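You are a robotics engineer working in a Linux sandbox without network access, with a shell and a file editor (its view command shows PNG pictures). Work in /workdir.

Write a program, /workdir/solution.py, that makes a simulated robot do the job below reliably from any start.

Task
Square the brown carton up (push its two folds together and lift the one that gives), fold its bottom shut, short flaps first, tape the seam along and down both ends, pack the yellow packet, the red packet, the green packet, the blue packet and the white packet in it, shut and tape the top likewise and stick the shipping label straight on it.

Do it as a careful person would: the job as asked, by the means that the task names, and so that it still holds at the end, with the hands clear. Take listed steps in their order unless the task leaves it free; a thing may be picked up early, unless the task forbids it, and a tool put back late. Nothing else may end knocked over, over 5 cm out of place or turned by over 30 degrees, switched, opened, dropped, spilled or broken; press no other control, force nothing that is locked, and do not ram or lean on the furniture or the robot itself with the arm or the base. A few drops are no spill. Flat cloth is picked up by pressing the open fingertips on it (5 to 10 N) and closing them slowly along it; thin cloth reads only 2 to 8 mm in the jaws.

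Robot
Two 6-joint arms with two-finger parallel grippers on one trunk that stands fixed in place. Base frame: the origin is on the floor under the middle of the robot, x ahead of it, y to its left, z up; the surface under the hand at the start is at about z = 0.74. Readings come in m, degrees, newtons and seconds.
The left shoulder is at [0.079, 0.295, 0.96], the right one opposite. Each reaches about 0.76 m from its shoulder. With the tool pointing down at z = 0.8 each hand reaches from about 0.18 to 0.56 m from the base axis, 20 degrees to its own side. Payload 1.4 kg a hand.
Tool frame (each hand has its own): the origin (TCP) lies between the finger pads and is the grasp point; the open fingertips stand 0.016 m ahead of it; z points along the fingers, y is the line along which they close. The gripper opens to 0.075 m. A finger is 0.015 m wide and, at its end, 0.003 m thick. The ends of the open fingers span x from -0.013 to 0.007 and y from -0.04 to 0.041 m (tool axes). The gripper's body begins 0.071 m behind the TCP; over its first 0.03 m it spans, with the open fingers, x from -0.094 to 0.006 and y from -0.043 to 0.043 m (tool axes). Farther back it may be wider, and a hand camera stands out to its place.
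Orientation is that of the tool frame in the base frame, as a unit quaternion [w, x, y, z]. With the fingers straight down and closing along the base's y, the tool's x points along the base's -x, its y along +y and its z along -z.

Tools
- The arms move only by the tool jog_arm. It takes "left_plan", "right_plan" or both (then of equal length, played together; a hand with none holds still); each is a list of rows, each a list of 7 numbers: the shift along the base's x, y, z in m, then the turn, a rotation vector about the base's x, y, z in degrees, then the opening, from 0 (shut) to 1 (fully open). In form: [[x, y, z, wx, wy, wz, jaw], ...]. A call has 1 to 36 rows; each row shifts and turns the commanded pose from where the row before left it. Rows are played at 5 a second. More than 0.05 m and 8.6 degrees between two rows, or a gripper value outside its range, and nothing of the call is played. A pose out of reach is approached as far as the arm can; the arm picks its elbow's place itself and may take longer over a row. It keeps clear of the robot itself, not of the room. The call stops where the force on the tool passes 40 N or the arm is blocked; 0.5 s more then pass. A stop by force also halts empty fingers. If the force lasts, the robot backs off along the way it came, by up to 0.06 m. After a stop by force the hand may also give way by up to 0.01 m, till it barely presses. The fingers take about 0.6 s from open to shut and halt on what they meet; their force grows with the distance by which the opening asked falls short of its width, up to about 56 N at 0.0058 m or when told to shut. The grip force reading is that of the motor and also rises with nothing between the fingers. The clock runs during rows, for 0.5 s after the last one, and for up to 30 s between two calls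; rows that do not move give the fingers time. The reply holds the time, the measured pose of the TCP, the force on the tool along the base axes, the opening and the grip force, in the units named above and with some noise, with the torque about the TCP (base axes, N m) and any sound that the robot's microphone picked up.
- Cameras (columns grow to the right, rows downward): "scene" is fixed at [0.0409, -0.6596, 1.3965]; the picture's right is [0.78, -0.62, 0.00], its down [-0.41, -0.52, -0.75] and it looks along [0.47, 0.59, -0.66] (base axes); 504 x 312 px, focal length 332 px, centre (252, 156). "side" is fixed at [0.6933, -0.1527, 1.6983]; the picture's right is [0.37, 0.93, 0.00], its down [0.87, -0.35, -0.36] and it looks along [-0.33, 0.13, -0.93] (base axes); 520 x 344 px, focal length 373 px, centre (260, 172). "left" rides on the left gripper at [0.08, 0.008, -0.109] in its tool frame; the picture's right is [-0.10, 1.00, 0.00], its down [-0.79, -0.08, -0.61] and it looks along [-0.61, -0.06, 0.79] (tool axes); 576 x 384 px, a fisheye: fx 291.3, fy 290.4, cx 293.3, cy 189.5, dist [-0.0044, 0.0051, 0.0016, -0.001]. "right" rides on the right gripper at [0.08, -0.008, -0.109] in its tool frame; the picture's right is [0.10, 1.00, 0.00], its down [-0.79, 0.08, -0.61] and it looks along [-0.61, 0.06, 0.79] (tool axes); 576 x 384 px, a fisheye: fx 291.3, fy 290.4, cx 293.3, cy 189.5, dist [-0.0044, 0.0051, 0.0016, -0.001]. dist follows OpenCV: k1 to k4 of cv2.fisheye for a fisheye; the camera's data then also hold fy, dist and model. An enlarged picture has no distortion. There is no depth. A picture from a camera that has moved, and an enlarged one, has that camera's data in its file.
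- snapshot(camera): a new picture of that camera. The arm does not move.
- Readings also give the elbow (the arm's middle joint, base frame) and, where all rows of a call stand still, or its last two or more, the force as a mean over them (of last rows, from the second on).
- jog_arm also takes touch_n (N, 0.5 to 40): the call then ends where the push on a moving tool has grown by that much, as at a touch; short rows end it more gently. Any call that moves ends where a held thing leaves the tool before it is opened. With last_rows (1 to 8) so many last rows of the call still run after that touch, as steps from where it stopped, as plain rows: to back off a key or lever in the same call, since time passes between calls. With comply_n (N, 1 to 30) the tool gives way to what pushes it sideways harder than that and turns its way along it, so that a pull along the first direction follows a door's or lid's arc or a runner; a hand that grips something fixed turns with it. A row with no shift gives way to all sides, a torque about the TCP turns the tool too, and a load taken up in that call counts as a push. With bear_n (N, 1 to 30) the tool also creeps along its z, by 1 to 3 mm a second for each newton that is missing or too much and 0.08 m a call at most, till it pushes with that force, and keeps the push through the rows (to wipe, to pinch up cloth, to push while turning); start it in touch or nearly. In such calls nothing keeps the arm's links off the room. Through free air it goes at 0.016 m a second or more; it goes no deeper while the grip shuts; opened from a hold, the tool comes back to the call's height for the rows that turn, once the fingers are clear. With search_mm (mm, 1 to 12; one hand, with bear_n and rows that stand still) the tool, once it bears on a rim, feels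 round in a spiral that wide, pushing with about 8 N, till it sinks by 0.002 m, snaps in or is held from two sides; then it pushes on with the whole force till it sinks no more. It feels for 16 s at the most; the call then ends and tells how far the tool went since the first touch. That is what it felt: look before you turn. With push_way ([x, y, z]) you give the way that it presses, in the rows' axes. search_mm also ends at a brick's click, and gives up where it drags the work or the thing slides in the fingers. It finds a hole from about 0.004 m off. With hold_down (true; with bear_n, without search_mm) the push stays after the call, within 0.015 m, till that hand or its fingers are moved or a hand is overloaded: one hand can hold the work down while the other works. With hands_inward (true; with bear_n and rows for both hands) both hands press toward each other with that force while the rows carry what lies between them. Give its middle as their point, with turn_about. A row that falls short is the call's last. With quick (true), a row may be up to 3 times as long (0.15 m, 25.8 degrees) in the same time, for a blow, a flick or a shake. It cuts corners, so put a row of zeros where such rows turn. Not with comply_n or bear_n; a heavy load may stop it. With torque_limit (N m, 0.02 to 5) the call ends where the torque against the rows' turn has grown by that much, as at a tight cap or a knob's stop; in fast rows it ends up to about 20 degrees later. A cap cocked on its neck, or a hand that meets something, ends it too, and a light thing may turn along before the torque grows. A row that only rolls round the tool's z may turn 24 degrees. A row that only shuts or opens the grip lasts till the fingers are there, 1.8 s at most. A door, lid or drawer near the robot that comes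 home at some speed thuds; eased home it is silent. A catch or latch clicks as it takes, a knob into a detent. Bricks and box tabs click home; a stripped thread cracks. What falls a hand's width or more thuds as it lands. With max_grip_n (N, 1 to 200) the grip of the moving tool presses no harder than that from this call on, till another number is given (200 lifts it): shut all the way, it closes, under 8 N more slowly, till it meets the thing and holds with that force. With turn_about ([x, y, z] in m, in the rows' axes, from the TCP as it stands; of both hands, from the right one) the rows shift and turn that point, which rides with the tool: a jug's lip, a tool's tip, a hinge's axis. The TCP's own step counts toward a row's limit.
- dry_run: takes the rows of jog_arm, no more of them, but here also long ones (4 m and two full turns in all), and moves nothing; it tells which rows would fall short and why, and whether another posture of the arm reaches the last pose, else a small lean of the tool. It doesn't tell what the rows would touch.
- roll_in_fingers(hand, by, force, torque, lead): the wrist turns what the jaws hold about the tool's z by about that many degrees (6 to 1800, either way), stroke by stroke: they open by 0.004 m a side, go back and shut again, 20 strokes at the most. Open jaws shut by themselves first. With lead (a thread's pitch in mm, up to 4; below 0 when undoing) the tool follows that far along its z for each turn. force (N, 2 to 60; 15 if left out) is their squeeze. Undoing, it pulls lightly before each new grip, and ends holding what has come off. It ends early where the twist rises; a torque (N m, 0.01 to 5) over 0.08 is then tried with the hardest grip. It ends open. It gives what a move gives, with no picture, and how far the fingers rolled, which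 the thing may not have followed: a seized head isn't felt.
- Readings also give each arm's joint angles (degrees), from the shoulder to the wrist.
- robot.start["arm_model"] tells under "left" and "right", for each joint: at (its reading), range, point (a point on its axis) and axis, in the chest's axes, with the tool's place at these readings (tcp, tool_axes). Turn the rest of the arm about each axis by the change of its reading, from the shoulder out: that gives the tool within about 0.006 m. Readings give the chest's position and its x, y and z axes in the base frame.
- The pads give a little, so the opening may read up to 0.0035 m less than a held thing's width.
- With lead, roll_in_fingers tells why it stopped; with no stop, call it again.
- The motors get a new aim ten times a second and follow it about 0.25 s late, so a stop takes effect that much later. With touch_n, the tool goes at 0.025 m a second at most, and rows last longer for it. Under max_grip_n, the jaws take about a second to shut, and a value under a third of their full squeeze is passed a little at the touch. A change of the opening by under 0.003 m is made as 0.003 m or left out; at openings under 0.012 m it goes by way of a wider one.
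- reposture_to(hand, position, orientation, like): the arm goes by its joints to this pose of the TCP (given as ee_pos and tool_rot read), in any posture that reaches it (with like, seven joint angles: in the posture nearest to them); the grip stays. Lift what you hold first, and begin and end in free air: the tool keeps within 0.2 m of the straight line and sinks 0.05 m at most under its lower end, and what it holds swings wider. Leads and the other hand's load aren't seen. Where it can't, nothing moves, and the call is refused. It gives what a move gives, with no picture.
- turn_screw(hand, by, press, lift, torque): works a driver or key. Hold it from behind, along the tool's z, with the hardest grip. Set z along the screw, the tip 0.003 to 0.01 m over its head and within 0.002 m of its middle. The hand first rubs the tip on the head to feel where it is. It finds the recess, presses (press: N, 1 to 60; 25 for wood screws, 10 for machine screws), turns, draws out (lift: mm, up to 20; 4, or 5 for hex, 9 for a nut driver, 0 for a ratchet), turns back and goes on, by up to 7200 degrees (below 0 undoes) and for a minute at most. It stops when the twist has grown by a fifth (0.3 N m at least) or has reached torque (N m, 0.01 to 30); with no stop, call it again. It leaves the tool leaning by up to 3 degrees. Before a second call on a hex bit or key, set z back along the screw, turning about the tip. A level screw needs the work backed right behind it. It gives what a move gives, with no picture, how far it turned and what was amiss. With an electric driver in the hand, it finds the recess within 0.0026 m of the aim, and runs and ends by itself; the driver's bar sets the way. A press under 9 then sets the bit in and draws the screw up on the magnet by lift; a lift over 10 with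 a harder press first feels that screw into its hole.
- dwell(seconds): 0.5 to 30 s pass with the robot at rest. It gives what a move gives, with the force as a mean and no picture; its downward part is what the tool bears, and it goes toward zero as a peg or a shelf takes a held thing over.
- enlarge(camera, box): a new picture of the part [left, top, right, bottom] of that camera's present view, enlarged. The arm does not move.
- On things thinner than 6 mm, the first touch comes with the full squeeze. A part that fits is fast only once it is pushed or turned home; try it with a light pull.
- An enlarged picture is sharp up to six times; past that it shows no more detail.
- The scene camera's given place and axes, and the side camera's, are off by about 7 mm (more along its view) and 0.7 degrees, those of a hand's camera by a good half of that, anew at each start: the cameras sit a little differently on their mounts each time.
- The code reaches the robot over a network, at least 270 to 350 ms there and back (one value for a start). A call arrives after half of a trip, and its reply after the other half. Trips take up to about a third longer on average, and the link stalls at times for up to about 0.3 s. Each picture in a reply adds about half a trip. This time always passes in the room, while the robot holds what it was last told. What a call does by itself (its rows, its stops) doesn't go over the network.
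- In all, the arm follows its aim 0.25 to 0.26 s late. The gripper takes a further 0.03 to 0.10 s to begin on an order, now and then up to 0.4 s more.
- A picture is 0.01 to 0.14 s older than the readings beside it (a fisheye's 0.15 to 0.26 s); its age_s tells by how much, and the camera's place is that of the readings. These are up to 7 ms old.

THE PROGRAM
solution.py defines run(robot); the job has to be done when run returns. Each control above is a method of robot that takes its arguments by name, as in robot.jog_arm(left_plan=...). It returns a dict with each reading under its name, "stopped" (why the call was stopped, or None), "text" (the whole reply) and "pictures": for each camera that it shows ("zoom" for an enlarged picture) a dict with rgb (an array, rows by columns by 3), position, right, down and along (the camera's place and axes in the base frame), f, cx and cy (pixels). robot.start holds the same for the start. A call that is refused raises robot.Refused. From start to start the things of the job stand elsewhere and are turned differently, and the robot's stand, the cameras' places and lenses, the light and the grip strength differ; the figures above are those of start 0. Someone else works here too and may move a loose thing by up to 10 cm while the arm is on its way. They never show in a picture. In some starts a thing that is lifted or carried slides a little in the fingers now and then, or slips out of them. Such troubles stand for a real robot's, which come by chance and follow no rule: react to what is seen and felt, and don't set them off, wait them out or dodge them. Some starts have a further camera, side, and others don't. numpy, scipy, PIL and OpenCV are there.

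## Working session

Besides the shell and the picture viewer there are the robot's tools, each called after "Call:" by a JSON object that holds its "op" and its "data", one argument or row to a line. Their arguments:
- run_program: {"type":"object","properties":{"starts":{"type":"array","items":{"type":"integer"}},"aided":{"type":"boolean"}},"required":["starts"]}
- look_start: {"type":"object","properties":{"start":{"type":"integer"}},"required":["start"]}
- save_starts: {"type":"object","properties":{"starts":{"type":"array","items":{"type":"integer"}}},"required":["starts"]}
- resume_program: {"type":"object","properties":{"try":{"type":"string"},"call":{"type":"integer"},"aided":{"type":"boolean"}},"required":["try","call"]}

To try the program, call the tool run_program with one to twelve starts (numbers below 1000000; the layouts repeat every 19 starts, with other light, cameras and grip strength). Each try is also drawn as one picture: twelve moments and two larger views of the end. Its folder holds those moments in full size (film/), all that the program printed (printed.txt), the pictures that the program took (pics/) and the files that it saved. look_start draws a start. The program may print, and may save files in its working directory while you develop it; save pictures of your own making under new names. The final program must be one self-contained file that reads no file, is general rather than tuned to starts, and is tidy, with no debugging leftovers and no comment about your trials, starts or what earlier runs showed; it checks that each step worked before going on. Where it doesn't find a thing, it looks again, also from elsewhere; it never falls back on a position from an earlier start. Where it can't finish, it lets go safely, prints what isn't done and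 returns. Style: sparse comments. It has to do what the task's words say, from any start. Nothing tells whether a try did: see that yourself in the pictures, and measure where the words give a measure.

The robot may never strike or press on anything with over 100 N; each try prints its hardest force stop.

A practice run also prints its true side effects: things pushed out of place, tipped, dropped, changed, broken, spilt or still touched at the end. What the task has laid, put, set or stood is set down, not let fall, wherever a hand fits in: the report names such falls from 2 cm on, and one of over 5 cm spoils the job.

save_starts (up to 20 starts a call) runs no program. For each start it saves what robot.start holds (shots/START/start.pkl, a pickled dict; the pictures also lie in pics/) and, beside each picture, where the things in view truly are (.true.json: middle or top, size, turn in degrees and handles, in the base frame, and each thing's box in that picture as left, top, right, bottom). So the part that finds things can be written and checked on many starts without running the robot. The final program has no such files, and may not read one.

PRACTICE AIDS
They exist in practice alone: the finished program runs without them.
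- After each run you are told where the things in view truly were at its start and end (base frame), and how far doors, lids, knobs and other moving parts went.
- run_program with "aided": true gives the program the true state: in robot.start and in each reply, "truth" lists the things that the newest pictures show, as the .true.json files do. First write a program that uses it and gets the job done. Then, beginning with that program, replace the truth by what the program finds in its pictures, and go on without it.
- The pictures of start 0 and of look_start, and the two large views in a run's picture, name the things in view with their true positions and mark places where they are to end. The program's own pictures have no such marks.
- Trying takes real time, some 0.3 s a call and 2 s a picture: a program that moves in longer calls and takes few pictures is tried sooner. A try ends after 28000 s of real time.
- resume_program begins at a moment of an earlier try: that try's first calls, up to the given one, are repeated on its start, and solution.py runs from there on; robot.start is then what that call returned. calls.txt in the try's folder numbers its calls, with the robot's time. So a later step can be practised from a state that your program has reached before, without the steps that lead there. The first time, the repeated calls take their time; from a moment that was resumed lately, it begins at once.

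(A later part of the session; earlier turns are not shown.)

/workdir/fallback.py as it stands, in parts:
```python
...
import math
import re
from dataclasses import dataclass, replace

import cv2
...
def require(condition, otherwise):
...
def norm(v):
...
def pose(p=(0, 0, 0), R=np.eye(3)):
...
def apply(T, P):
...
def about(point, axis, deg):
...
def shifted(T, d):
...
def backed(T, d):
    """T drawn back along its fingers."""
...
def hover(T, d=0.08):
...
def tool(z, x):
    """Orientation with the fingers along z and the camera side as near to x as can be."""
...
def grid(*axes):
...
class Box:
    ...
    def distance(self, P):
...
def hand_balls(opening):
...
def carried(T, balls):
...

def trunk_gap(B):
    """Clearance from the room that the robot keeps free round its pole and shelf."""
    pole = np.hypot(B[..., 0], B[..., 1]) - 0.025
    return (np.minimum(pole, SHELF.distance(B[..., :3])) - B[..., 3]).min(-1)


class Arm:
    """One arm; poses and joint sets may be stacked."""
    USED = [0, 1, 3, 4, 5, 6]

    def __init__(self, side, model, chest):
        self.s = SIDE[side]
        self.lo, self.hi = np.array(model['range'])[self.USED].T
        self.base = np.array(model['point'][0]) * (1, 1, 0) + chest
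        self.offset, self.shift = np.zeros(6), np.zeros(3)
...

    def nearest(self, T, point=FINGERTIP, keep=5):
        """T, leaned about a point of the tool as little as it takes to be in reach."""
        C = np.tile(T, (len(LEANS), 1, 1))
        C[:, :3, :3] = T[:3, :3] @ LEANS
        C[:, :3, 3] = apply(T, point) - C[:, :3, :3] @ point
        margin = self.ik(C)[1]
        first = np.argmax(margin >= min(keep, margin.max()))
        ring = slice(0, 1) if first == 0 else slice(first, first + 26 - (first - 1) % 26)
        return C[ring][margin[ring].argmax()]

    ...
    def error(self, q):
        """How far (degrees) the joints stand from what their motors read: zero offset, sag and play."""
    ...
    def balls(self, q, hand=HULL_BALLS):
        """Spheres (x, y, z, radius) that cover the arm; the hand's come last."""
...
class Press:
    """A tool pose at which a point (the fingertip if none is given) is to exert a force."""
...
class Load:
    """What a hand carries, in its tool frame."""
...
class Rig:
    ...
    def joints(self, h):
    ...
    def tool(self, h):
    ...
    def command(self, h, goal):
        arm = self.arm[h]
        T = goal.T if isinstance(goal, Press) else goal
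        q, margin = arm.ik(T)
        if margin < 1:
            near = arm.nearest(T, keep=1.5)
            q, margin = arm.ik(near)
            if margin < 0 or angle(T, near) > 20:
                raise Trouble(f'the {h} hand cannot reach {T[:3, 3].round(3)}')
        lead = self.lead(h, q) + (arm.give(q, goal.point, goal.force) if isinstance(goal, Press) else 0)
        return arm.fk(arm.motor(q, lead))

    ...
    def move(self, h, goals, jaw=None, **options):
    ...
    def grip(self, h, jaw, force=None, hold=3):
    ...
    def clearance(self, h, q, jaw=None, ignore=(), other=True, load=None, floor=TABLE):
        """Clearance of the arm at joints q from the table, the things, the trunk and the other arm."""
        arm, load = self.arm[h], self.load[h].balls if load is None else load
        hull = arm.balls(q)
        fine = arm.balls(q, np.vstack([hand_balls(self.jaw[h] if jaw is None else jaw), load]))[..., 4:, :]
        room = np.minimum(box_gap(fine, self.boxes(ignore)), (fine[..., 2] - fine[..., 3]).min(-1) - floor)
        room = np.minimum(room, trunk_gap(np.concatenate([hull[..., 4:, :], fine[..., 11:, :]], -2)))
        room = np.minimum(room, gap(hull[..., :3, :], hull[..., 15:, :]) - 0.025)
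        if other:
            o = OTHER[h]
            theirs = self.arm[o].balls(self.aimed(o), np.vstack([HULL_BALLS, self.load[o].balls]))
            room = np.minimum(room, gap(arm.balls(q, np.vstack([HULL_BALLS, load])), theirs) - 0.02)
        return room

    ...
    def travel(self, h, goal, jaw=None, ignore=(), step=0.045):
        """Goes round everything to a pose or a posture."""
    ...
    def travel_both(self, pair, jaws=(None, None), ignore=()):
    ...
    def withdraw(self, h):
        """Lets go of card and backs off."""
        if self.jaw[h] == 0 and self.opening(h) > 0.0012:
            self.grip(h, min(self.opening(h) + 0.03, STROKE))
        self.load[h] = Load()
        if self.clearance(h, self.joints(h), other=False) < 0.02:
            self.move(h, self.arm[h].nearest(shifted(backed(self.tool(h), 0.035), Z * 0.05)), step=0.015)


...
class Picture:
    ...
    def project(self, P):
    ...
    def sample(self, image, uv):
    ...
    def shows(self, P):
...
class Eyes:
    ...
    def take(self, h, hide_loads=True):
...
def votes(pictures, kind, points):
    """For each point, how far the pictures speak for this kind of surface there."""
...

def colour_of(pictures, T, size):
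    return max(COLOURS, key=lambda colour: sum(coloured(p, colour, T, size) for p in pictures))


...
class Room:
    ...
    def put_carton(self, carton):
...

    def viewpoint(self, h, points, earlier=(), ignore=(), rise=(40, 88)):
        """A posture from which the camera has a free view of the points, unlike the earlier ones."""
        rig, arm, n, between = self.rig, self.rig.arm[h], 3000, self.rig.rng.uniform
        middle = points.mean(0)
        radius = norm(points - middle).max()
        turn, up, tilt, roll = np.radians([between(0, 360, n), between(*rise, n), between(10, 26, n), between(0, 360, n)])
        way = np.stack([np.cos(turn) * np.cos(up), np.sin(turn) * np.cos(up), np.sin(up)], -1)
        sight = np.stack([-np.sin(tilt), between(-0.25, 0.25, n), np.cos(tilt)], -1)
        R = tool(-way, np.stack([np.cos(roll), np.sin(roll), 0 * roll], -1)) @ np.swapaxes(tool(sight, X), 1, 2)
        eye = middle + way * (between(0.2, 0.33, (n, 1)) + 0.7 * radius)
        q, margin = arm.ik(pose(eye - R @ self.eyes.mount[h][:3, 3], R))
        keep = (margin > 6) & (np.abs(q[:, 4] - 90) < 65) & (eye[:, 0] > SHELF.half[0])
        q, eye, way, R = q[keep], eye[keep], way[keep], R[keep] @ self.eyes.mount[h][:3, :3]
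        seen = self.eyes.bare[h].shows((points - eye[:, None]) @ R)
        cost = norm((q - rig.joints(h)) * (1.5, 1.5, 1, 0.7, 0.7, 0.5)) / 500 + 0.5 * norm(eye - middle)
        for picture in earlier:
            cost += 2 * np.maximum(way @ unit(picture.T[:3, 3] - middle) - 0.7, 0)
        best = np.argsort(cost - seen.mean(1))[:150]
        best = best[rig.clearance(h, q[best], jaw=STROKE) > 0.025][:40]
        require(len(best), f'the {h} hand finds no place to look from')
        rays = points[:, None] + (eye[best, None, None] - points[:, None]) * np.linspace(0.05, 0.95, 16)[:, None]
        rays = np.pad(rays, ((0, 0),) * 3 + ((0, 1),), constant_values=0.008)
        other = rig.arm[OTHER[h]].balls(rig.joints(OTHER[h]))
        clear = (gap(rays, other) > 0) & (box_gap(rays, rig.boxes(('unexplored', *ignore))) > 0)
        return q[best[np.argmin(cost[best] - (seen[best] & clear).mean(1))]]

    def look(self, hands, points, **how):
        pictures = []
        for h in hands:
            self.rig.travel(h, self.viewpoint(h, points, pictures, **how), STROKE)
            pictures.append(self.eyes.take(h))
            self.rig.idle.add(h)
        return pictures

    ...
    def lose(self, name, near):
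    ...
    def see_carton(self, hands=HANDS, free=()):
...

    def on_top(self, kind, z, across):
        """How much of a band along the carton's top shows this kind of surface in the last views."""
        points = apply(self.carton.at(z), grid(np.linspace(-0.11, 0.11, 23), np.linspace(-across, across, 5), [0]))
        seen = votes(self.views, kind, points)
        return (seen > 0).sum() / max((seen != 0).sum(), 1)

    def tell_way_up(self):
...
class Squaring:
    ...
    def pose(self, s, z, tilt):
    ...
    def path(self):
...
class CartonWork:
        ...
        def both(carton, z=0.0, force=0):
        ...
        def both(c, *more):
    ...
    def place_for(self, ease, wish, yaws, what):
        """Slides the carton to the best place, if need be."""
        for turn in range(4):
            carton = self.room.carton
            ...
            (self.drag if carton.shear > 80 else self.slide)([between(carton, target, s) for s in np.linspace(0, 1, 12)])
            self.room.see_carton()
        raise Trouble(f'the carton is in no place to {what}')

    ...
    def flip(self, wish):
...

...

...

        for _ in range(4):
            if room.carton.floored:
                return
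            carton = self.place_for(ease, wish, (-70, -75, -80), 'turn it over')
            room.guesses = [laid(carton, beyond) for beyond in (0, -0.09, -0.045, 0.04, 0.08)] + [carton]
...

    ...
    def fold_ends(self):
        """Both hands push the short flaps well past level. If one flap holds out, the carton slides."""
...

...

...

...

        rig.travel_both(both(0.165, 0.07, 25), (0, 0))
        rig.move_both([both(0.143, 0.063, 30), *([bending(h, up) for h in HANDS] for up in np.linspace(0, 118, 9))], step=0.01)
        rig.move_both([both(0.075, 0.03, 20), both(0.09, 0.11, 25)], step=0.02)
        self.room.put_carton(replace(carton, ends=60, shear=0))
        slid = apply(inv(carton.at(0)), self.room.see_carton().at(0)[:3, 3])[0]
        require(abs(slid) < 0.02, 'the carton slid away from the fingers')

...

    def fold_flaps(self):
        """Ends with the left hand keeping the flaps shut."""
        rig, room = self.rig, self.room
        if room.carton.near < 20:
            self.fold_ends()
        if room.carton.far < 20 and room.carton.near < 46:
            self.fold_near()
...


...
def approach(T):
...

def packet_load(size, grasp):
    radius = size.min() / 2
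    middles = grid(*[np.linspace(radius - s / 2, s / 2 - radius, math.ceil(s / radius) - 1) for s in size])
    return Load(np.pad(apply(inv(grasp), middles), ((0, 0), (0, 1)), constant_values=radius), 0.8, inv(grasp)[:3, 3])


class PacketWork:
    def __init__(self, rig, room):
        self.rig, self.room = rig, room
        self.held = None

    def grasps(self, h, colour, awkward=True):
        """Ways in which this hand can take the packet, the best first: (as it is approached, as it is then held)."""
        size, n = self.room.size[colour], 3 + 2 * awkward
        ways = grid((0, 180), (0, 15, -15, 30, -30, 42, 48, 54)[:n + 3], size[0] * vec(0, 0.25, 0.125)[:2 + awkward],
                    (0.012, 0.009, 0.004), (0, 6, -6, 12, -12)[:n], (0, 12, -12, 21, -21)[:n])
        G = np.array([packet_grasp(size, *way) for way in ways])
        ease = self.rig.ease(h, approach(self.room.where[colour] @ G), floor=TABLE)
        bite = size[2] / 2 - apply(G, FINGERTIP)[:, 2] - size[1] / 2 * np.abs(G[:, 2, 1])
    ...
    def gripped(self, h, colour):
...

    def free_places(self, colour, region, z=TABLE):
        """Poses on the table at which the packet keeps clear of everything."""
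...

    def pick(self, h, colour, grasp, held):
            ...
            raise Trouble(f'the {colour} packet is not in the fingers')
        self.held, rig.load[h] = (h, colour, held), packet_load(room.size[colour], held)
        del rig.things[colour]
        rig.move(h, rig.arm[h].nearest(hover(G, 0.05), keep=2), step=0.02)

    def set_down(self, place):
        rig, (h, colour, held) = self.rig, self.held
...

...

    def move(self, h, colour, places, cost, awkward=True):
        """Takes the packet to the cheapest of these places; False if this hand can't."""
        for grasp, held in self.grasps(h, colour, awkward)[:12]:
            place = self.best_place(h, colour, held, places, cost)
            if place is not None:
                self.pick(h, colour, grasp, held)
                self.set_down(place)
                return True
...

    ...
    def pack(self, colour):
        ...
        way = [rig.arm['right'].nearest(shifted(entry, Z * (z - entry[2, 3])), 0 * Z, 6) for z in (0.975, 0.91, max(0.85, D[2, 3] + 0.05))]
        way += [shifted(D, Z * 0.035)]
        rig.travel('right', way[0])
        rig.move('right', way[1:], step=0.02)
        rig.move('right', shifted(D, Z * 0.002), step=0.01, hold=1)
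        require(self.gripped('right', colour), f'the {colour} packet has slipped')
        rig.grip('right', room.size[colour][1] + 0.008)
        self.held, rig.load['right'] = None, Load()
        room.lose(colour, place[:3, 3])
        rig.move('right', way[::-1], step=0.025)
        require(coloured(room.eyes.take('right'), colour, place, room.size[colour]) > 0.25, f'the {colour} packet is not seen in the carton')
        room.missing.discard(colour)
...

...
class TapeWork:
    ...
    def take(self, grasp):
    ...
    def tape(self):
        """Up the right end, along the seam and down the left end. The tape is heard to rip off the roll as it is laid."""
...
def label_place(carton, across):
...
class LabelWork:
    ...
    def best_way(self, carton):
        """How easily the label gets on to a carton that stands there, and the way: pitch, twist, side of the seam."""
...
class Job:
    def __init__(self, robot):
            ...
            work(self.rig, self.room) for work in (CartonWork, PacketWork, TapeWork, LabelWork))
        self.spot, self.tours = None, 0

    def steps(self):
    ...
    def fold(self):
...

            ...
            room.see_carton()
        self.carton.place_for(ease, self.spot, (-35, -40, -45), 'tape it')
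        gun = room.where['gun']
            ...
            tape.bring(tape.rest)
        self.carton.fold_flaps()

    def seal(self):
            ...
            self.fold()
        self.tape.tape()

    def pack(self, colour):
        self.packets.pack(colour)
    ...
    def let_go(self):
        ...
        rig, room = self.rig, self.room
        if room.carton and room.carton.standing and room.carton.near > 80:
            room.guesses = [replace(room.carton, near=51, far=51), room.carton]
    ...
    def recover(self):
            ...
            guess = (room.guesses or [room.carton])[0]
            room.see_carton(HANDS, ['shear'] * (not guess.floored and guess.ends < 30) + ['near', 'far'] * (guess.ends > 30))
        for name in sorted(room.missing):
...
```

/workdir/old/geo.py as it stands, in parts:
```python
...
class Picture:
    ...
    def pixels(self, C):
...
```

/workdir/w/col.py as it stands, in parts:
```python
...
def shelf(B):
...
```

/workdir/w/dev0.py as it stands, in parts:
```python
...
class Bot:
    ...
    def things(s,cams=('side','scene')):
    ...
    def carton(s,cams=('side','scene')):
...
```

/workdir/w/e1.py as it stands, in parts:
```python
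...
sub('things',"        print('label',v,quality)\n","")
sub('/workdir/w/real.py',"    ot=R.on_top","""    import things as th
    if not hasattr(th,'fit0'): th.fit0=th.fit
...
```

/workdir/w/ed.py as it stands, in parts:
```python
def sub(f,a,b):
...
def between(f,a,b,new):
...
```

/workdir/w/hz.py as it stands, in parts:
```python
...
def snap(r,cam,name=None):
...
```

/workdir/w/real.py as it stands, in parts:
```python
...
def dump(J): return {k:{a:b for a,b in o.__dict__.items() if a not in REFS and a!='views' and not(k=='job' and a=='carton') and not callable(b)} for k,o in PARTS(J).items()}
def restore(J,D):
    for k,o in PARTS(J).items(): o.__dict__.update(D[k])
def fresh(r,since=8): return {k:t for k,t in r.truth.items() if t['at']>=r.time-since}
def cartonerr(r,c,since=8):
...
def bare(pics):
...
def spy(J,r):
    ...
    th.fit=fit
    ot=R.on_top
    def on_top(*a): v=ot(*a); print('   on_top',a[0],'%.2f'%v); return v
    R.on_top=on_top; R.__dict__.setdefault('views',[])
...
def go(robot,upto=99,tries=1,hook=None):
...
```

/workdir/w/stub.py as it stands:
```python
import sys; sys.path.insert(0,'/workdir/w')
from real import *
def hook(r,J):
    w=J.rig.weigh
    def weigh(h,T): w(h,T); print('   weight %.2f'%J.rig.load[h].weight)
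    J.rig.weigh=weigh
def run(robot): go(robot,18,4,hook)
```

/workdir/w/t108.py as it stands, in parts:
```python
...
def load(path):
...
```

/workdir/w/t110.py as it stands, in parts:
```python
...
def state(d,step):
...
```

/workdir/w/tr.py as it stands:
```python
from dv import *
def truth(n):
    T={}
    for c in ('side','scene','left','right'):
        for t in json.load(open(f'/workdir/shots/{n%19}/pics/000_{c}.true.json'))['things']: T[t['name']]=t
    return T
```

```bash
cd /workdir/w; cat > t123.py <<'E'
from t110 import *
d='/workdir/runs/106_start44'
J=state(d,16); rig=J.rig; a=rig.arm['right']; print(a.offset.round(1),a.shift.round(4),J.room.carton)
p=rig.play
def play(paths,*x,**k):
    if 'right' in paths:
        for T in paths['right'][-3:]: q,m=a.ik(T); print('   ',T[:3,3].round(3),q.round(1),(q-a.lo).min().round(1),(a.hi-q).min().round(1))
        print('--')
    return p(paths,*x,**k)
rig.play=play
rig.robot.reply=rig.reply
try:
    for ac in(-.044,.044):
        J.label.dab(label_place(J.room.carton,ac),[(0,.04),(0,0)])
except Trouble as e: print(e)
print(J.label.best_way(J.room.carton))
E
python3 t123.py; sed -n 1,70p sim.py; sed -n '1068,1074p' /workdir/runs/106_start44/calls.txt
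```

```text
[-0.1  0.1  0.3 -1.   0.2 -1.7] [-0.0002  0.0008  0.0033] Carton(x=0.47659827318572373, y=-0.1725521631154785, yaw=-32.99925348862861, shear=0, standing=True, floored=True, near=90, far=90, ends=90)
    [ 0.476 -0.239  0.906] [  6.9  48.7  53.3  81.6  77.2 -38.2] 51.3 6.4
    [ 0.481 -0.235  0.907] [  8.3  49.5  51.2  82.8  78.6 -43.3] 49.2 5.2
    [ 0.483 -0.232  0.908] [  9.   50.   50.1  83.4  79.3 -45.9] 48.1 4.6
--
right hand out of reach: row 30 q [  49.  -11.  142.  -11.   68. -120.]
(np.float64(11.471012060817358), array([ 14.   , -15.   ,  -0.044]))
"""kinematic rehearsal of the whole job: beliefs are truth"""
from ld import *
import job, room, carton, things, geo, rig as rigm
from job import *
def gunof(n):
    T=truth2(n)
    if 'red tape gun' in T: t=T['red tape gun']; return placed(*t['centre'],t['yaw'])
    c=T['brown carton']; p=apply(placed(*c['centre'],c['yaw']),vec(.29,0,0)); return placed(p[0]-.02,p[1]-.085,.769,4)
EDGE={4:.312,18:.316,3:.264,5:.264,10:.264,2:.216,6:.216}
def fuzz(R,r,n):
    g=np.random.default_rng(n); U=g.uniform
    R.edge=g.choice((.16,.16,.16,.21,.21,.26,.31)); R.wood=g.choice((.15,.2,.25,.3,.3,.35)); R.right_edge=R.wood-.9; o=vec(R.edge,R.wood)
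    for _ in range(3000):
        r.things={}; at=lambda x,y,z,yaw:placed(o[0]+x,o[1]+y,z,yaw)
        R.put_carton(Carton(o[0]+U(.125,.24),o[1]+U(-.5,-.44),U(-100,-55) if U()<.5 else U(-95,-85),shear=87)); R.put('gun',at(U(.16,.3),U(-.79,-.75),.769,U(-14,24)))
        R.put('label',at(U(.35,.44),U(-.17,-.105),.815,U(-120,-58)))
        for c,(x,y) in zip(COLOURS,((.09,-.18),(.1,-.06),(.23,-.185),(.25,-.05),(.365,-.33))): R.put(c,at(x+U(-.05,.05),y+U(-.045,.045),.757,U(0,360) if c!='white' else U(-115,-65)))
        r.things['leaflet']=[Box(at(U(.42,.5),U(-.53,-.35),TABLE,U(-12,9))@LEAFLET_SLOPE@pose((0.15,0,-0.045)),(0.32,0.44,0.1))]
        pts={k:np.vstack([np.vstack(outline(b)) for b in B]) for k,B in r.things.items() if k!='leaflet'}
        if all(b.distance(pts[k]).min()>.002 for k in pts for k2,B in r.things.items() if k2!=k for b in B) and min(norm(R.where['white'][:2,3]-(.06,y)) for y in(.3,-.3))<.66: return
    raise SystemExit('no layout')
def setup(n):
    seed,n=n,n%19
    f=Fake(n); J=Job(f); R=J.room; T=truth2(n); r=J.rig
    R.edge=EDGE.get(n,.16); R.put('gun',gunof(n)); R.wood={0:.3,1:.352,2:.304,3:.2,4:.296,6:.196,7:.196,8:.344,9:.3,10:.352}.get(n,round((T['shipping label']['centre'][1]+.145)/.05)*.05); R.wood=max(R.wood,.2); R.right_edge=R.wood-.9
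    for c in COLOURS: t=T[c+' packet']; R.put(c,placed(*t['centre'],t['yaw']))
    t=T['shipping label']; R.put('label',placed(*t['centre'],t['yaw']))
    t=T['brown carton']; p=apply(placed(*t['centre'],t['yaw']),X*.0855); R.put_carton(Carton(p[0],p[1],t['yaw'],shear=87))
    r.things['leaflet']=[Box(placed(max(T['white packet']['centre'][0]+.06,R.edge+.43),R.wood-.49,TABLE,0)@LEAFLET_SLOPE@pose((0.15,0,-0.045)),(0.32,0.44,0.1))]; del r.things['unexplored']
    D=pickle.load(open('/workdir/states/survey%d.pkl'%n,'rb')); R.edge,R.wood,R.right_edge=(D['room'][k] for k in('edge','wood','right_edge')); r.things['leaflet']=D['rig']['things']['leaflet']; R.put('gun',D['room']['where']['gun'])
    if seed>=1000: fuzz(R,r,seed)
    R.again=R.pick_out=lambda *a:True; R.fit_carton=lambda p,g,*a:R.put_carton(g[0]) or True; J.tape.sight=lambda *a:None; r.weigh=lambda *a:None; things.fit=lambda p,f,v,s:(vec(*v),1); things.coloured=lambda *a:1; R.hunt=lambda n:None; R.on_top=lambda k,*a:1; R.tell_way_up=lambda:None; sk=J.tape.stroke; J.tape.stroke=lambda *a,**k:sk(*a,**k)+'rip rip snap'; J.carton.squeeze=lambda a:.03; R.eyes.take=lambda h:type('P',(),dict(T=r.tool(h)@R.eyes.mount[h]))
    r.grip0=r.grip
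    def grip(h,jaw,force=None,hold=3):
        if jaw==0 and force: jaw={13:.05,200:.022}.get(force,.003)
        r.grip0(h,jaw,force,hold); return jaw
    r.grip=grip
    return f,J
def wrapfits():
    f0=carton.first_that_fits
    def f1(options,ease,enough,what):
        o=f0(options,ease,enough,what); e=ease(o)
        if e<enough: LOG.append('%s %.0f'%(what[:12],e))
        return o
    carton.first_that_fits=things.first_that_fits=f1
LOG=[]
_req=carton.require
def _r(ok,msg):
    if not any(w in msg for w in ('not flat under','does not go down')): _req(ok,msg)
carton.require=things.require=_r
if __name__=='__main__':
  import traceback; wrapfits()
  for n in map(int,sys.argv[1:]):
    f,J=setup(n); LOG.clear(); t0=time.process_time(); ts=[]
    for o,name in((J.packets,'pick'),(J.carton,'slide'),(J.carton,'drag')):
        def w(*a,g=getattr(o,name),name=name): LOG.append(a[0][0]+a[1][0].upper() if name=='pick' else name+'(%.2f %.2f %.0f)'%(a[0][-1].x,a[0][-1].y,a[0][-1].yaw)); return g(*a)
        setattr(o,name,w)
    for k,(what,step,*a) in enumerate(J.steps()[1:]):
        for turn in range(3):
            try:
                if turn: J.recover()
                step(*a); ts.append(round(f.t)); LOG.append('|'); break
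            except Trouble as e: print(n,'FAIL' if turn==2 else 'retry',what,':',e,[l.name+':%d'%l.lineno for l in traceback.extract_tb(e.__traceback__)[1:]])
        else: break
    print(n,'e%.2f w%.2f'%(J.room.edge,J.room.wood),' '.join(LOG),'t',ts[-1:], 'cpu %.0f'%(time.process_time()-t0),flush=True)
1068 2231.5 s jog_arm
1069 2234.6 s jog_arm
1070 2238.2 s jog_arm
1071 2240.0 s jog_arm
1072 2241.6 s jog_arm
1073 2242.9 s jog_arm
1074 2243.2 s snapshot
```

```bash
cd /workdir; cp -r src src_106; cat w/ed.py; cat > /tmp/e.py <<'E'
from ed import *
sub('geo','import re\n','import re\nfrom contextlib import suppress\n')
between('arm','def trunk_gap(B):','class Arm:','')
sub('arm','''    def nearest(self, T, point=FINGERTIP, keep=5):''','''    def trunk_gap(self, q, hand=HULL_BALLS):
        """Clearance from the room that the robot, going by its motors, keeps free round its pole and shelf."""
        B = self.balls(q - self.error(q), np.vstack([hand, PLATE_BALLS]))[..., 4:, :] - (*self.shift, 0)
        pole = np.hypot(B[..., 0], B[..., 1]) - 0.025
        return (np.minimum(pole, SHELF.distance(B[..., :3]) + 0.004) - B[..., 3]).min(-1)

    def reach(self, T):
        """Like ik, but what meets the trunk is out of reach."""
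        q, margin = self.ik(T)
        room = self.trunk_gap(q)
        return q, np.where(room < 0, np.minimum(margin, 1000 * room), margin)

    def nearest(self, T, point=FINGERTIP, keep=5):''')
sub('arm','''        C = np.tile(T, (len(LEANS), 1, 1))''','''        if self.reach(T)[1] >= keep:
            return T
        C = np.tile(T, (len(LEANS), 1, 1))''')
sub('arm','margin = self.ik(C)[1]','margin = self.reach(C)[1]')
sub('rig','''        q, margin = arm.ik(T)
        if margin < 1:''','''        q, margin = arm.reach(T)
        if margin < 1:''')
sub('rig','''        hull = arm.balls(q)
        fine = arm.balls(q, np.vstack([hand_balls(self.jaw[h] if jaw is None else jaw), load]))[..., 4:, :]
''','''        hand = np.vstack([hand_balls(self.jaw[h] if jaw is None else jaw), load])
        hull, fine = arm.balls(q), arm.balls(q, hand)[..., 4:, :]
''')
sub('rig','trunk_gap(np.concatenate([hull[..., 4:, :], fine[..., 11:, :]], -2))','arm.trunk_gap(q, np.vstack([HULL_BALLS, hand]))')
sub('rig','''        if self.clearance(h, self.joints(h), other=False) < 0.02:
            self.move(h, self.arm[h].nearest(shifted(backed(self.tool(h), 0.035), Z * 0.05)), step=0.015)''','''        arm, q, T = self.arm[h], self.joints(h), self.tool(h)
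        if self.clearance(h, q, other=False) < 0.02:
            way = 0.05 * Z - 0.035 * T[:3, 2]
            if arm.trunk_gap(q) < 0.025:
                way[0] = max(way[0], 0.005)
            with suppress(Trouble):
                self.move(h, arm.nearest(shifted(T, way)), step=0.015)''')

# tape check
sub('room','''    def look(self, hands, points, **how):
        pictures = []
        for h in hands:
            self.rig.travel(h, self.viewpoint(h, points, pictures, **how), STROKE)''','''    def look(self, hands, points, ignore, earlier=()):
        pictures = []
        for h in hands:
            self.rig.travel(h, self.viewpoint(h, points, [*earlier, *pictures], ignore), STROKE)''')
sub('room','def viewpoint(self, h, points, earlier=(), ignore=(), rise=(40, 88)):','def viewpoint(self, h, points, earlier, ignore):')
sub('room','between(*rise, n)','between(40, 88, n)')
sub('room','''    def on_top(self, kind, z, across):
        """How much of a band along the carton's top shows this kind of surface in the last views."""
        points = apply(self.carton.at(z), grid(np.linspace(-0.11, 0.11, 23), np.linspace(-across, across, 5), [0]))
        seen = votes(self.views, kind, points)
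        return (seen > 0).sum() / max((seen != 0).sum(), 1)
''','''    def band(self, z, across):
        return apply(self.carton.at(z), grid(np.linspace(-0.11, 0.11, 23), np.linspace(-across, across, 5), [0]))

    def on_top(self, kind, z, across):
        """How much of a band along the carton's top shows this kind of surface in the last views."""
        seen = votes(self.views, kind, self.band(z, across))
        return (seen > 0).sum() / max((seen != 0).sum(), 1)

    def seam_taped(self):
        """Glare hides the tape's colour, but not in the same place in every view."""
        seam = self.band(self.see_carton().rim()[2, 3], 0.004)
        for hands in ((), HANDS, HANDS):
            self.views += self.look(hands, seam[::8], ['carton'], self.views)
            if np.any([votes([p], 'tape', seam) > 0 for p in self.views], 0).mean() > 0.9:
                return True
        return False
''')
sub('things','''        room.see_carton()
        require(room.on_top('tape', carton.rim()[2, 3], 0.004) > 0.9, 'the tape does not cover the seam')''','''        require(room.seam_taped(), 'the tape does not cover the seam')''')

# packets in the fingers
sub('sight','''def colour_of(''','''def likeness(first, second, points):
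    """How well two pictures of one camera agree where the first shows these points, give or take a few pixels."""
    uv = first.project(points[first.shows(points)])
    before, after = (cv2.GaussianBlur(np.float32(p.rgb).mean(-1), (0, 0), 2) for p in (first, second))
    shifts = grid(*[range(-12, 13, 2)] * 2)[:, None]
    return np.nan_to_num(np.corrcoef(first.sample(before, uv), second.sample(after, uv + shifts))[0, 1:]).max()


def colour_of(''')
between('things','def packet_load(','class PacketWork:','''def packet_load(size, grasp):
    """The packet, and the room that it takes if it slips and swings down."""
    radius = size.min() / 2
    middles = grid(*[np.linspace(radius - s / 2, s / 2 - radius, math.ceil(s / radius) - 1) for s in size])
    swung = [*grasp[:3, 3] - 2 * abs(grasp[0, 3]) * Z, 0.028]
    return Load(carried(inv(grasp), np.vstack([np.pad(middles, ((0, 0), (0, 1)), constant_values=radius), swung])), 0.8, inv(grasp)[:3, 3])


def lowering(size, held, swung=False):
    """The tool's way down to a packet's place. One that has swung is stood on its far edge and tipped down."""
    if not swung or abs(held[0, 3]) < 0.008:
        return np.array([hover(held, d) for d in (0.05, 0.025, 0)])
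    side = np.sign(held[0, 3])
    arc = [pose(apply(about(size * (-side / 2, 0, -0.5), -side * Y, up), held[:3, 3]), held[:3, :3]) for up in (70, 55, 40, 25, 10, 0)]
    return np.array([shifted(arc[0], Z * 0.025), *arc])


''')
sub('things','''        self.held = None

    def grasps''','''        self.held = self.as_taken = None

    def grasps''')
sub('things','''    def free_places(''','''    def check_hold(self):
        (h, colour, _), (picture, points) = self.held, self.as_taken
        require(self.gripped(h, colour) and likeness(picture, self.room.eyes.take(h), points) > 0.6, f'the {colour} packet has slipped')

    def free_places(''')
sub('things','''        self.held, rig.load[h] = (h, colour, held), packet_load(room.size[colour], held)
''','''        top = grid(np.linspace(-0.45, 0.45, 40), np.linspace(-0.4, 0.4, 20), [0.5]) * room.size[colour]
        self.as_taken = room.eyes.take(h), apply(rig.tool(h) @ inv(held), top)
        self.held, rig.load[h] = (h, colour, held), packet_load(room.size[colour], held)
''')
between('things','    def set_down(','    def move(self, h, colour','''    def set_down(self, place, way, swung=False):
        rig, (h, colour, _) = self.rig, self.held
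        way = shifted(place @ way, Z * 0.001)
        rig.travel(h, way[0])
        if not swung:
            self.check_hold()
        rig.move(h, [Press(T, -Z * 3 * swung) for T in way[1:]], step=0.012, hold=1)
        rig.grip(h, 0.072)
        self.held, rig.load[h] = None, Load()
        self.room.put(colour, place)
        rig.move(h, rig.arm[h].nearest(hover(way[-1], 0.06), keep=2))

    def free_hand(self):
        """Sets down the packet that is held, however it hangs, and notes that it has to be looked for."""
        rig, (h, colour, held) = self.rig, self.held
        place = rig.tool(h) @ inv(held)
        if self.gripped(h, colour):
            places, way = self.free_places(colour, lambda x, y: y > -0.1), lowering(self.room.size[colour], held, True)
            place = self.best_place(h, colour, way, places, norm(places[:, :2, 3] - place[:2, 3]))
            require(place is not None, f'there is no place to set the {colour} packet down')
            self.set_down(place, way, True)
        self.held, rig.load[h] = None, Load()
        self.room.lose(colour, place[:3, 3])

    def best_place(self, h, colour, way, places, cost):
        ease = self.rig.ease(h, places[:, None] @ way, 0.072, [colour], floor=TABLE) if len(places) else np.zeros(0)
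        return places[np.argmin(np.where(ease > 5, cost - 0.003 * np.minimum(ease, 15), 9))] if (ease > 5).any() else None

''')
sub('things','''            place = self.best_place(h, colour, held, places, cost)
            if place is not None:
                self.pick(h, colour, grasp, held)
                self.set_down(place)''','''            place = self.best_place(h, colour, approach(held), places, cost)
            if place is not None:
                self.pick(h, colour, grasp, held)
                self.set_down(place, lowering(self.room.size[colour], held))''')
sub('things','''        way += [shifted(D, Z * 0.035)]
        rig.travel('right', way[0])
        rig.move('right', way[1:], step=0.02)
        rig.move('right', shifted(D, Z * 0.002), step=0.01, hold=1)
''','''        way += [shifted(D, Z * 0.035)]
        rig.travel('right', way[0])
        rig.move('right', way[1:3], step=0.02)
        try:
            self.check_hold()
        except Trouble:
            rig.move('right', way[1::-1], step=0.02)
            raise
        rig.move('right', [way[3], shifted(D, Z * 0.002)], step=0.012, hold=1)
''')

# short flaps before any slide
sub('job','''        self.carton.place_for(ease, self.spot, (-35, -40, -45), 'tape it')''','''        if room.carton.near < 20:
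            self.carton.fold_ends()
        self.carton.place_for(ease, self.spot, (-35, -40, -45), 'tape it')''')
sub('job','self.carton.fold_flaps()','self.carton.fold_sides()')
sub('carton','''    def fold_flaps(self):
        """Ends with the left hand keeping the flaps shut."""
        rig, room = self.rig, self.room
        if room.carton.near < 20:
            self.fold_ends()
''','''    def fold_sides(self):
        """Ends with the left hand keeping the flaps shut."""
        rig, room = self.rig, self.room
''')
sub('carton','''        rig.travel_both(both(0.165, 0.07, 25), (0, 0))
''','''        rig.travel_both(both(0.165, 0.07, 25), (0, 0))
        self.room.guesses = [replace(carton, ends=ends) for ends in (0, 30, 60)]
''')
sub('carton','''        self.room.put_carton(replace(carton, ends=60, shear=0))
''','''        self.room.guesses = [replace(carton, ends=60, shear=0)]
        self.room.put_carton(self.room.guesses[0])
''')
sub('job','''            room.see_carton(HANDS, ['shear'] * (not guess.floored and guess.ends < 30) + ['near', 'far'] * (guess.ends > 30))''',
'''            loose = {'shear': not guess.floored and guess.ends < 45, 'ends': guess.standing and guess.near < 20,
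                     'near': guess.standing, 'far': guess.standing}
            room.see_carton(HANDS, [name for name in loose if loose[name]])''')
E
cd w; PYTHONPATH=. python3 /tmp/e.py; grep -n 'trunk_gap\|\.look(\|viewpoint(' ../src/*.py *.py | grep -v '^t[0-9]' | cut -c1-200; cat ld.py | head -70
```

```text
def sub(f,a,b):
    f='/workdir/src/'+f+'.py' if '/' not in f else f
    s=open(f).read(); assert s.count(a)==1,(f,a,s.count(a)); open(f,'w').write(s.replace(a,b))
def between(f,a,b,new):
    f='/workdir/src/'+f+'.py' if '/' not in f else f
    s=open(f).read(); i=s.index(a); j=s.index(b,i) if b else len(s); open(f,'w').write(s[:i]+new+s[j:])
../src/arm.py:116:    def trunk_gap(self, q, hand=HULL_BALLS):
../src/arm.py:125:        room = self.trunk_gap(q)
../src/rig.py:150:        room = np.minimum(room, arm.trunk_gap(q, np.vstack([HULL_BALLS, hand])))
../src/rig.py:262:            if arm.trunk_gap(q) < 0.025:
../src/room.py:57:    def viewpoint(self, h, points, earlier, ignore):
../src/room.py:86:            self.rig.travel(h, self.viewpoint(h, points, [*earlier, *pictures], ignore), STROKE)
../src/room.py:170:        if not self.again(name, [picture] + self.look([h, h], circle(before[:3, 3], 0.12, 8), ignore=[name])):
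../src/room.py:212:            pictures = self.look([h, h], circle(place, 0.07 if within else 0.12, 8), ignore=[name])
../src/room.py:240:            self.views += self.look(hands, guesses[0].plates()[[0, 1, 3, 4, 6, 7, 9, 10], 2:].reshape(-1, 3), ignore=['carton'])
../src/room.py:264:            self.views += self.look(hands, seam[::8], ['carton'], self.views)
../src/things.py:435:        if not room.again('label', room.look(['left'] * 2, room.parts('label', room.where['label'])[1].corners(), ignore=['label'])):
dev0.py:361:        G=pose(p,rot(Z,T['yaw']+k))@g; q,m=AR['left'].ik(G); sc=min(m,1000*trunk_gap(AR['left'].balls(q)[2:]))
dev0.py:377:from arm import trunk_gap
dev0.py:393:            q,m=AR['left'].ik(np.array([G,shifted(G,Z*.1),D,shifted(D,Z*.1)])); sc=min(m.min(),15,1000*trunk_gap(AR['left'].balls(q)[:,2:]).min())-abs(beta)*.1
dev0.py:404:        G=pose(p,rot(Z,T['yaw']+k))@g; q,m=AR[h].ik(G); sc=min(m,1000*trunk_gap(AR[h].balls(q)[2:]))
fake.py:28:                if trunk_gap(s.arm[h].balls(q,hand_balls(s.j[h]*.075))[4:])<-.003: return s.rep(f'{h} hand out of reach: body, row {i+1} q {q.round()}')
from tr import *
from eyes import *
from fake import Fake
from PIL import Image
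def calpics(d):
    """rig, eyes, the 18 calibration pictures of a run dir (uncalibrated)"""
    n=int(d.split('start')[1]); rig=Rig(Fake(n%19)); E=Eyes(rig); P=[]
    fs=sorted(f for f in glob.glob(d+'/pics/*_[lr]*.png') if '/000_' not in f and ('left' in f or 'right' in f))[:18]
    other={'right':PARK['right'],'left':PARK['left']}
    for f in fs:
        h=f.split('_')[-1][:-4]; data=json.load(open(f[:-3]+'json')); data['rgb']=np.array(Image.open(f).convert('RGB'))
        p=Picture(h,data); T={h:p.T@inv(E.mount[h]),OTHER[h]:PARK[OTHER[h]]}
        p.state={k:(rig.arm[k].ik(T[k])[0],.075,NO_BALLS) for k in HANDS}; E.locate(p); P.append(p)
    return rig,E,P
def truth2(n):
    T=truth(n); G=json.load(open('/workdir/w/guns.json')).get(str(n%19))
    if G: T['red tape gun']=dict(centre=[G[0],G[1],.769],yaw=G[2])
    return T
```

```bash
cd /workdir; cat > /tmp/e.py <<'E'
from ed import *
sub('job','''        self.spot, self.tours = None, 0
''','''        self.spot, self.tours, self.sealed = None, 0, False
''')
sub('job','''        if room.carton.floored:
            room.see_carton()
''','''        self.sealed = False
        if room.carton.floored:
            room.see_carton()
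''')
sub('job','''        self.tape.tape()
''','''        self.tape.tape()
        self.sealed = True
''')
sub('job','if room.carton and room.carton.standing and room.carton.near > 80:','if room.carton and room.carton.near > 80 and not self.sealed:')
sub('job','''            loose = {'shear': not guess.floored and guess.ends < 45, 'ends': guess.standing and guess.near < 20,
                     'near': guess.standing, 'far': guess.standing}
''','''            flaps = guess.standing and (guess.near < 80 or not self.sealed)
            loose = {'shear': not guess.floored and guess.ends < 45, 'ends': flaps and guess.near < 20, 'near': flaps, 'far': flaps}
''')
sub('/workdir/w/fake.py',"trunk_gap(s.arm[h].balls(q,hand_balls(s.j[h]*.075))[4:])<-.003","s.arm[h].trunk_gap(q,hand_balls(s.j[h]*.075))<-.003")
sub('/workdir/w/sim.py',"things.coloured=lambda *a:1;","things.coloured=things.likeness=lambda *a:1; R.seam_taped=lambda:bool(R.see_carton());")
sub('/workdir/w/real.py',"    ot=R.on_top\n","""    if not hasattr(th,'lk0'): th.lk0=th.likeness; th.co0=th.coloured
    def likeness(*a):
        v=th.lk0(*a); print('   likeness %.2f'%v); pickle.dump((bare(a[:2]),a[2]),open('like%d.pkl'%r.n,'wb')); return v
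    def coloured(*a): v=th.co0(*a); print('   coloured %.2f'%v); return v
    th.likeness,th.coloured=likeness,coloured
    st=R.seam_taped
    def seam_taped(): v=st(); print('   seam',v,len(R.views)); return v
    R.seam_taped=seam_taped
    ot=R.on_top
""")
sub('/workdir/w/real.py',"def restore(J,D):\n","def restore(J,D):\n    D['job'].setdefault('sealed',False)\n")
E
cd w; PYTHONPATH=. python3 /tmp/e.py; cat fake.py | sed -n 10,40p; (timeout 560 python3 sim.py 0 1 2 3 4 5 6 7 8 9 > /tmp/s1.txt 2>&1 & timeout 560 python3 sim.py 10 11 12 13 14 15 16 17 18 > /tmp/s2.txt 2>&1; wait); cat /tmp/s1.txt /tmp/s2.txt | cut -c1-250
```

```text
        r=dict(stopped=None,text=txt,time_s=s.t,pictures={}); s.calls+=1; s.t+=.4
        for h in HANDS:
            T=s.c[h]; x,y,z,w=Rotation.from_matrix(T[:3,:3]).as_quat()
            r[h+'_ee_pos']=list(T[:3,3]); r[h+'_tool_rot']=[w,x,y,z]; r[h+'_ft_force']=[0,0,0]; r[h+'_opening']=s.j[h]*.075; r[h+'_finger_force']=0; r[h+'_mean force']=[0,0,0]; r[h+'_wrist_torque']=[0,0,0]
            r[h+'_joint angles']=list(np.insert(s.arm[h].ik(T)[0],2,0))
        return r
    def jog_arm(s,left_plan=None,right_plan=None,**kw):
        P={h:p for h,p in(('left',left_plan),('right',right_plan)) if p}
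        for i in range(len(list(P.values())[0])):
            s.t+=.2; N=dict(s.c)
            for h,p in P.items():
                assert len(p)<=36
                r=np.array(p[i]); assert norm(r[:3])<=.05 and norm(r[3:6])<=8.6 and 0<=r[6]<=1,r
                N[h]=pose(s.c[h][:3,3]+r[:3],rotv(np.radians(r[3:6]))@s.c[h][:3,:3]); s.j[h]=r[6]
            Q={h:s.arm[h].ik(N[h]) for h in HANDS}
            for h in P:
                q,m=Q[h]
                if m<-1: return s.rep(f'{h} hand out of reach: row {i+1} q {q.round()}')
                if s.arm[h].trunk_gap(q,hand_balls(s.j[h]*.075))<-.003: return s.rep(f'{h} hand out of reach: body, row {i+1} q {q.round()}')
            if gap(*[s.arm[h].balls(Q[h][0]) for h in HANDS])<.015: return s.rep(f'hand out of reach: other arm, row {i+1}')
            s.c=N
        s.t+=.5
        return s.rep()
    def dwell(s,seconds): s.t+=seconds; return s.rep()
    def pic(s,camera):
        p=dict(s.start['pictures'][camera])
        if camera in HANDS: T=s.c[camera]@s.mount[camera]; p.update(position=T[:3,3],right=T[:3,0],down=T[:3,1],along=T[:3,2])
        return p
    def snapshot(s,camera): return dict(s.rep(),pictures={camera:s.pic(camera)})
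    def enlarge(s,camera,box): return dict(s.rep(),pictures={'zoom':s.pic(camera)})
    def reposture_to(s,hand,position,orientation,like=None):
0 e0.16 w0.30 | lG lW | | | | | slide(0.42 -0.18 -75) | | rY | rR | lG rG | lB rB | lW rW | | | | | | t [925] cpu 22
1 e0.16 w0.35 | | | slide(0.41 -0.18 -80) | | | slide(0.42 -0.18 -75) | | lY rY | lR rR | lG rG | lB rB | lW rW | | | | | | t [964] cpu 23
2 e0.22 w0.30 | lG rW lW | | slide(0.41 -0.18 -80) | | | slide(0.42 -0.18 -75) | | lY rY | lR rR | lG rG | lB rB | lW rW | | | | | | t [1040] cpu 26
3 e0.26 w0.20 | lY lG rW lW | | | | | slide(0.42 -0.18 -75) | | rY | rR | lG rG | lB rB | lW rW | | | | | | t [974] cpu 22
4 e0.31 w0.30 | lY rW lW | | | slide(0.41 -0.18 -40) | | slide(0.42 -0.18 -75) | | lY rY | lR rR | lG rG | lB rB | lW rW | | | | | | t [1011] cpu 23
5 e0.26 w0.20 | lY lG rW lW | | | | | slide(0.42 -0.18 -75) | | rY | rR | lG rG | lB rB | lW rW | | | | | | t [980] cpu 21
6 e0.22 w0.20 | lY lG rW lW | | slide(0.47 -0.28 -80) | | | slide(0.42 -0.18 -75) | | lY rY | rR | lG rG | lB rB | lW rW | | | | | | t [1015] cpu 24
7 e0.16 w0.20 | lW | drag(0.33 -0.26 -94) | slide(0.36 -0.28 -90) | | | slide(0.39 -0.18 -75) | | lY rY | rR | rG | lB rB | lW rW | tape it 9 slide(0.41 -0.18 -45) | | slide(0.35 -0.24 -40) | | | t [1006] cpu 29
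8 e0.16 w0.34 | lW | | slide(0.41 -0.18 -80) | | | slide(0.42 -0.18 -75) | | rY | lR rR | lG rG | lB rB | lW rW | | | | | | t [943] cpu 19
9 e0.16 w0.30 | lW | | slide(0.39 -0.22 -80) | | | slide(0.42 -0.18 -75) | | rY | lR rR | lG rG | lB rB | lW rW | | | | | | t [945] cpu 20
10 e0.26 w0.35 | lY rW lW | | | | | slide(0.42 -0.16 -75) | | rY | lR rR | lG rG | lB rB | lW rW | | | | | | t [988] cpu 22
11 e0.21 w0.30 | lY rW lW | | | | | slide(0.42 -0.18 -75) | | lY rY | lR rR | lG rG | lB rB | lW rW | | | | | | t [1003] cpu 25
12 e0.16 w0.30 | | | slide(0.39 -0.22 -80) | | | slide(0.42 -0.18 -75) | | lY rY | lR rR | lG rG | lB rB | lW rW | | | | | | t [956] cpu 25
13 e0.16 w0.25 | lG rW lW | | slide(0.36 -0.24 -90) | | | slide(0.42 -0.18 -75) | | lY rY | lR rR | rG | lB rB | lW rW | | | | | | t [1002] cpu 30
14 e0.21 w0.25 | lG rW lW | | slide(0.36 -0.24 -90) | | | slide(0.42 -0.18 -75) | | lY rY | rR | lG rG | lB rB | lW rW | | | | | | t [988] cpu 29
15 e0.16 w0.15 | lY lG lW | | slide(0.36 -0.28 -90) | | | slide(0.42 -0.18 -70) | | lY rY | lR rR | lG rG | lB rB | lW rW | | | slide(0.39 -0.26 -40) | | | t [1047] cpu 39
16 e0.16 w0.25 | lW | drag(0.38 -0.20 -65) | slide(0.39 -0.22 -80) | | | slide(0.42 -0.18 -75) | | lY rY | lR rR | lG rG | lB rB | lW rW | | | | | | t [959] cpu 27
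17 e0.22 w0.36 | lG lW | | slide(0.41 -0.18 -80) | | | slide(0.42 -0.16 -75) | | rY | lR rR | lG rG | lB rB | lW rW | | | | | | t [981] cpu 21
18 e0.32 w0.15 | lY lG rW lW | drag(0.47 -0.28 -90) | | slide(0.41 -0.18 -40) | | slide(0.42 -0.18 -75) | | rY | lR rR | lG rG | lB rB | lW rW | | | | | | t [1039] cpu 22
```

```bash
cd /workdir; sed 's/go(robot,18,4,hook)/go(robot,13,6,hook)/' w/stub.py > solution.py
```

```text
(no output)
```

Call:
{"op": "resume_program", "data": {
  "try": "106_start50",
  "call": 589,
  "aided": true
}}

```text
start 50: the program ran to its end; ended at 1409 s after 132 calls; force stops 0; side effects: none; picture: runs/110_start50/film.png
truly, at the start (base frame, m): brown carton middle [0.331, -0.112, 0.742], turned -69.0 degrees; yellow packet middle [0.237, 0.094, 0.757], turned -118.0 degrees; brown carton inside top [0.289, -0.128, 0.828], turned -69.0 degrees; red packet middle [0.251, 0.258, 0.757], turned -127.0 degrees; green packet middle [0.381, 0.134, 0.757], turned -98.0 degrees; blue packet middle [0.445, 0.249, 0.757], turned -7.0 degrees; white packet middle [0.458, 0.118, 0.757], turned -93.0 degrees; shipping label middle [0.6, 0.171, 0.815], turned -116.0 degrees; brown carton left wall middle [0.318, -0.08, 0.749], turned to 2.0 degrees (shut 90.0, open 0.0); brown carton left bottom flap middle [0.234, -0.112, 0.749], turned to 0.0 degrees (shut 90.0, open 0.0); brown carton left top flap middle [0.402, -0.047, 0.749], turned to 0.0 degrees (shut 90.0, open 0.0); brown carton front bottom flap middle [0.243, -0.146, 0.742], turned to 0.0 degrees (shut 90.0, open 0.0); brown carton front top flap middle [0.418, -0.079, 0.742], turned to 0.0 degrees (shut 90.0, open 0.0); brown carton back wall middle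 [0.392, -0.271, 0.752], turned to 178.0 degrees (shut 90.0, open 0.0); brown carton back bottom flap middle [0.304, -0.305, 0.752], turned to 0.0 degrees (shut 90.0, open 0.0); brown carton back top flap middle [0.479, -0.237, 0.752], turned to 0.0 degrees (shut 90.0, open 0.0)
truly, at the end (base frame, m): brown carton middle [0.489, -0.105, 0.792], turned -41.0 degrees; yellow packet middle [0.502, -0.184, 0.764], turned -42.0 degrees; red packet middle [0.457, -0.23, 0.764], turned 139.0 degrees; green packet middle [0.42, -0.115, 0.764], turned 142.0 degrees; blue packet middle [0.381, -0.165, 0.764], turned 139.0 degrees; white packet middle [0.433, -0.171, 0.798], turned -41.0 degrees; shipping label middle [0.6, 0.171, 0.815], turned -116.0 degrees; brown carton front top flap middle [0.488, -0.106, 0.886], turned to 1.5 degrees (shut 90.0, open 0.0); brown carton back top flap middle [0.377, -0.237, 0.886], turned to 0.7 degrees (shut 90.0, open 0.0); brown carton right top flap middle [0.525, -0.251, 0.882], turned to -0.0 degrees (shut 90.0, open 0.0); brown carton left top flap middle [0.341, -0.092, 0.882], turned to 0.8 degrees (shut 90.0, open 0.0); brown carton back wall middle [0.376, -0.237, 0.792], turned to 90.5 degrees (shut 90.0, open 0.0); brown carton right wall middle [0.525, -0.251, 0.792], turned to 89.5 degrees (shut 90.0, open 0.0); brown carton left wall middle [0.341, -0.091, 0.792], turned to 89.5 degrees (shut 90.0, open 0.0); brown carton front bottom flap middle [0.461, -0.138, 0.742], turned to 90.1 degrees (shut 90.0, open 0.0); brown carton back bottom flap middle [0.405, -0.204, 0.742], turned to 90.1 degrees (shut 90.0, open 0.0)
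truly, parts that move: brown carton left wall turns from 90 (shut) to 0 (open) degrees: 2 at the start, 2 to 89.5 on the way, 89.5 at the end; brown carton left bottom flap turns from 90 (shut) to 0 (open) degrees: 0 at the start, 0 to 89.9 on the way, 89.8 at the end; brown carton left top flap turns from 90 (shut) to 0 (open) degrees: 0 at the start, 0 to 1.2 on the way, 0.8 at the end; brown carton front bottom flap turns from 90 (shut) to 0 (open) degrees: 0 at the start, 0 to 90.1 on the way, 90.1 at the end; brown carton front top flap turns from 90 (shut) to 0 (open) degrees: 0 at the start, 0 to 1.5 on the way, 1.5 at the end; brown carton back wall turns from 90 (shut) to 0 (open) degrees: 178 at the start, 90.5 to 178 on the way, 90.5 at the end; brown carton back bottom flap turns from 90 (shut) to 0 (open) degrees: 0 at the start, 0 to 90.1 on the way, 90.1 at the end; brown carton back top flap turns from 90 (shut) to 0 (open) degrees: 0 at the start, 0 to 0.7 on the way, 0.7 at the end
```

```bash
cd /workdir; ./lc . . 70 220
```

```text
state /workdir/states/50/1168.7.pkl 1168.7
 #599 see green True [0.383 0.135] err[2 1 0] dyaw0.2
 likeness 0.96
 #620 see green True [0.354 0.123] err[0 0 0] dyaw-0.1
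 likeness 0.86
 coloured 0.66
 now (0.436 -0.171 -41 sh0 SF e0 n0 f0) err[3 0 1] dyaw0.2 bW=90 lW=90 rW=90
== step 12 packing the blue packet call 637 t1253
 #641 see blue True [0.444 0.251] err[-1 2 0] dyaw-0.4
 likeness 0.99
 #656 see blue True [0.33 0.151] err[0 0 0] dyaw-0.1
 likeness 0.92
 coloured 0.49
 now (0.436 -0.171 -41 sh0 SF e0 n0 f0) err[3 0 1] dyaw0.2 bW=90 lW=90 rW=90
== step 13 packing the white packet call 673 t1326
 #683 see white True [0.458 0.119] err[0 1 0] dyaw-0.6
 likeness 0.96
 #704 see white True [0.432 0.075] err[0 1 0] dyaw-0.1
 likeness 0.80
 coloured 0.69
 now (0.436 -0.171 -41 sh0 SF e0 n0 f0) err[3 0 1] dyaw0.2 bW=90 lW=90 rW=90
== step 14 end call 721 t1409
```

```bash
cd /workdir; cat > solution.py <<'E'
import sys; sys.path.insert(0,'/workdir/w')
from real import *
def hook(r,J):
    P=J.packets; pick=P.pick; done=set(); sd=P.set_down
    def tell(tag,c): snap(r,'side'); snap(r,'scene'); t=r.truth[c+' packet']; print('   ',tag,c,t['centre'],'tilt',t['tilt'],t['foot_top_z'],'at',r.time-t['at'])
    def slipping(h,c,g,held):
        pick(h,c,g,held)
        if (h,c) in {('right','yellow'),('right','green'),('left','red')}-done:
            done.add((h,c)); J.rig.move(h,shifted(J.rig.tool(h),Z*.02)); J.rig.grip(h,0,1.5,hold=4); J.rig.grip(h,0,13,hold=3); tell('slipped',c)
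    def set_down(place,way,swung=False):
        c=P.held[1]; sd(place,way,swung)
        if swung: print('   aim',place[:3,3].round(3)); tell('laid',c)
    P.pick=slipping; P.set_down=set_down
def run(robot): go(robot,11,6,hook)
E
```

```text
(no output)
```

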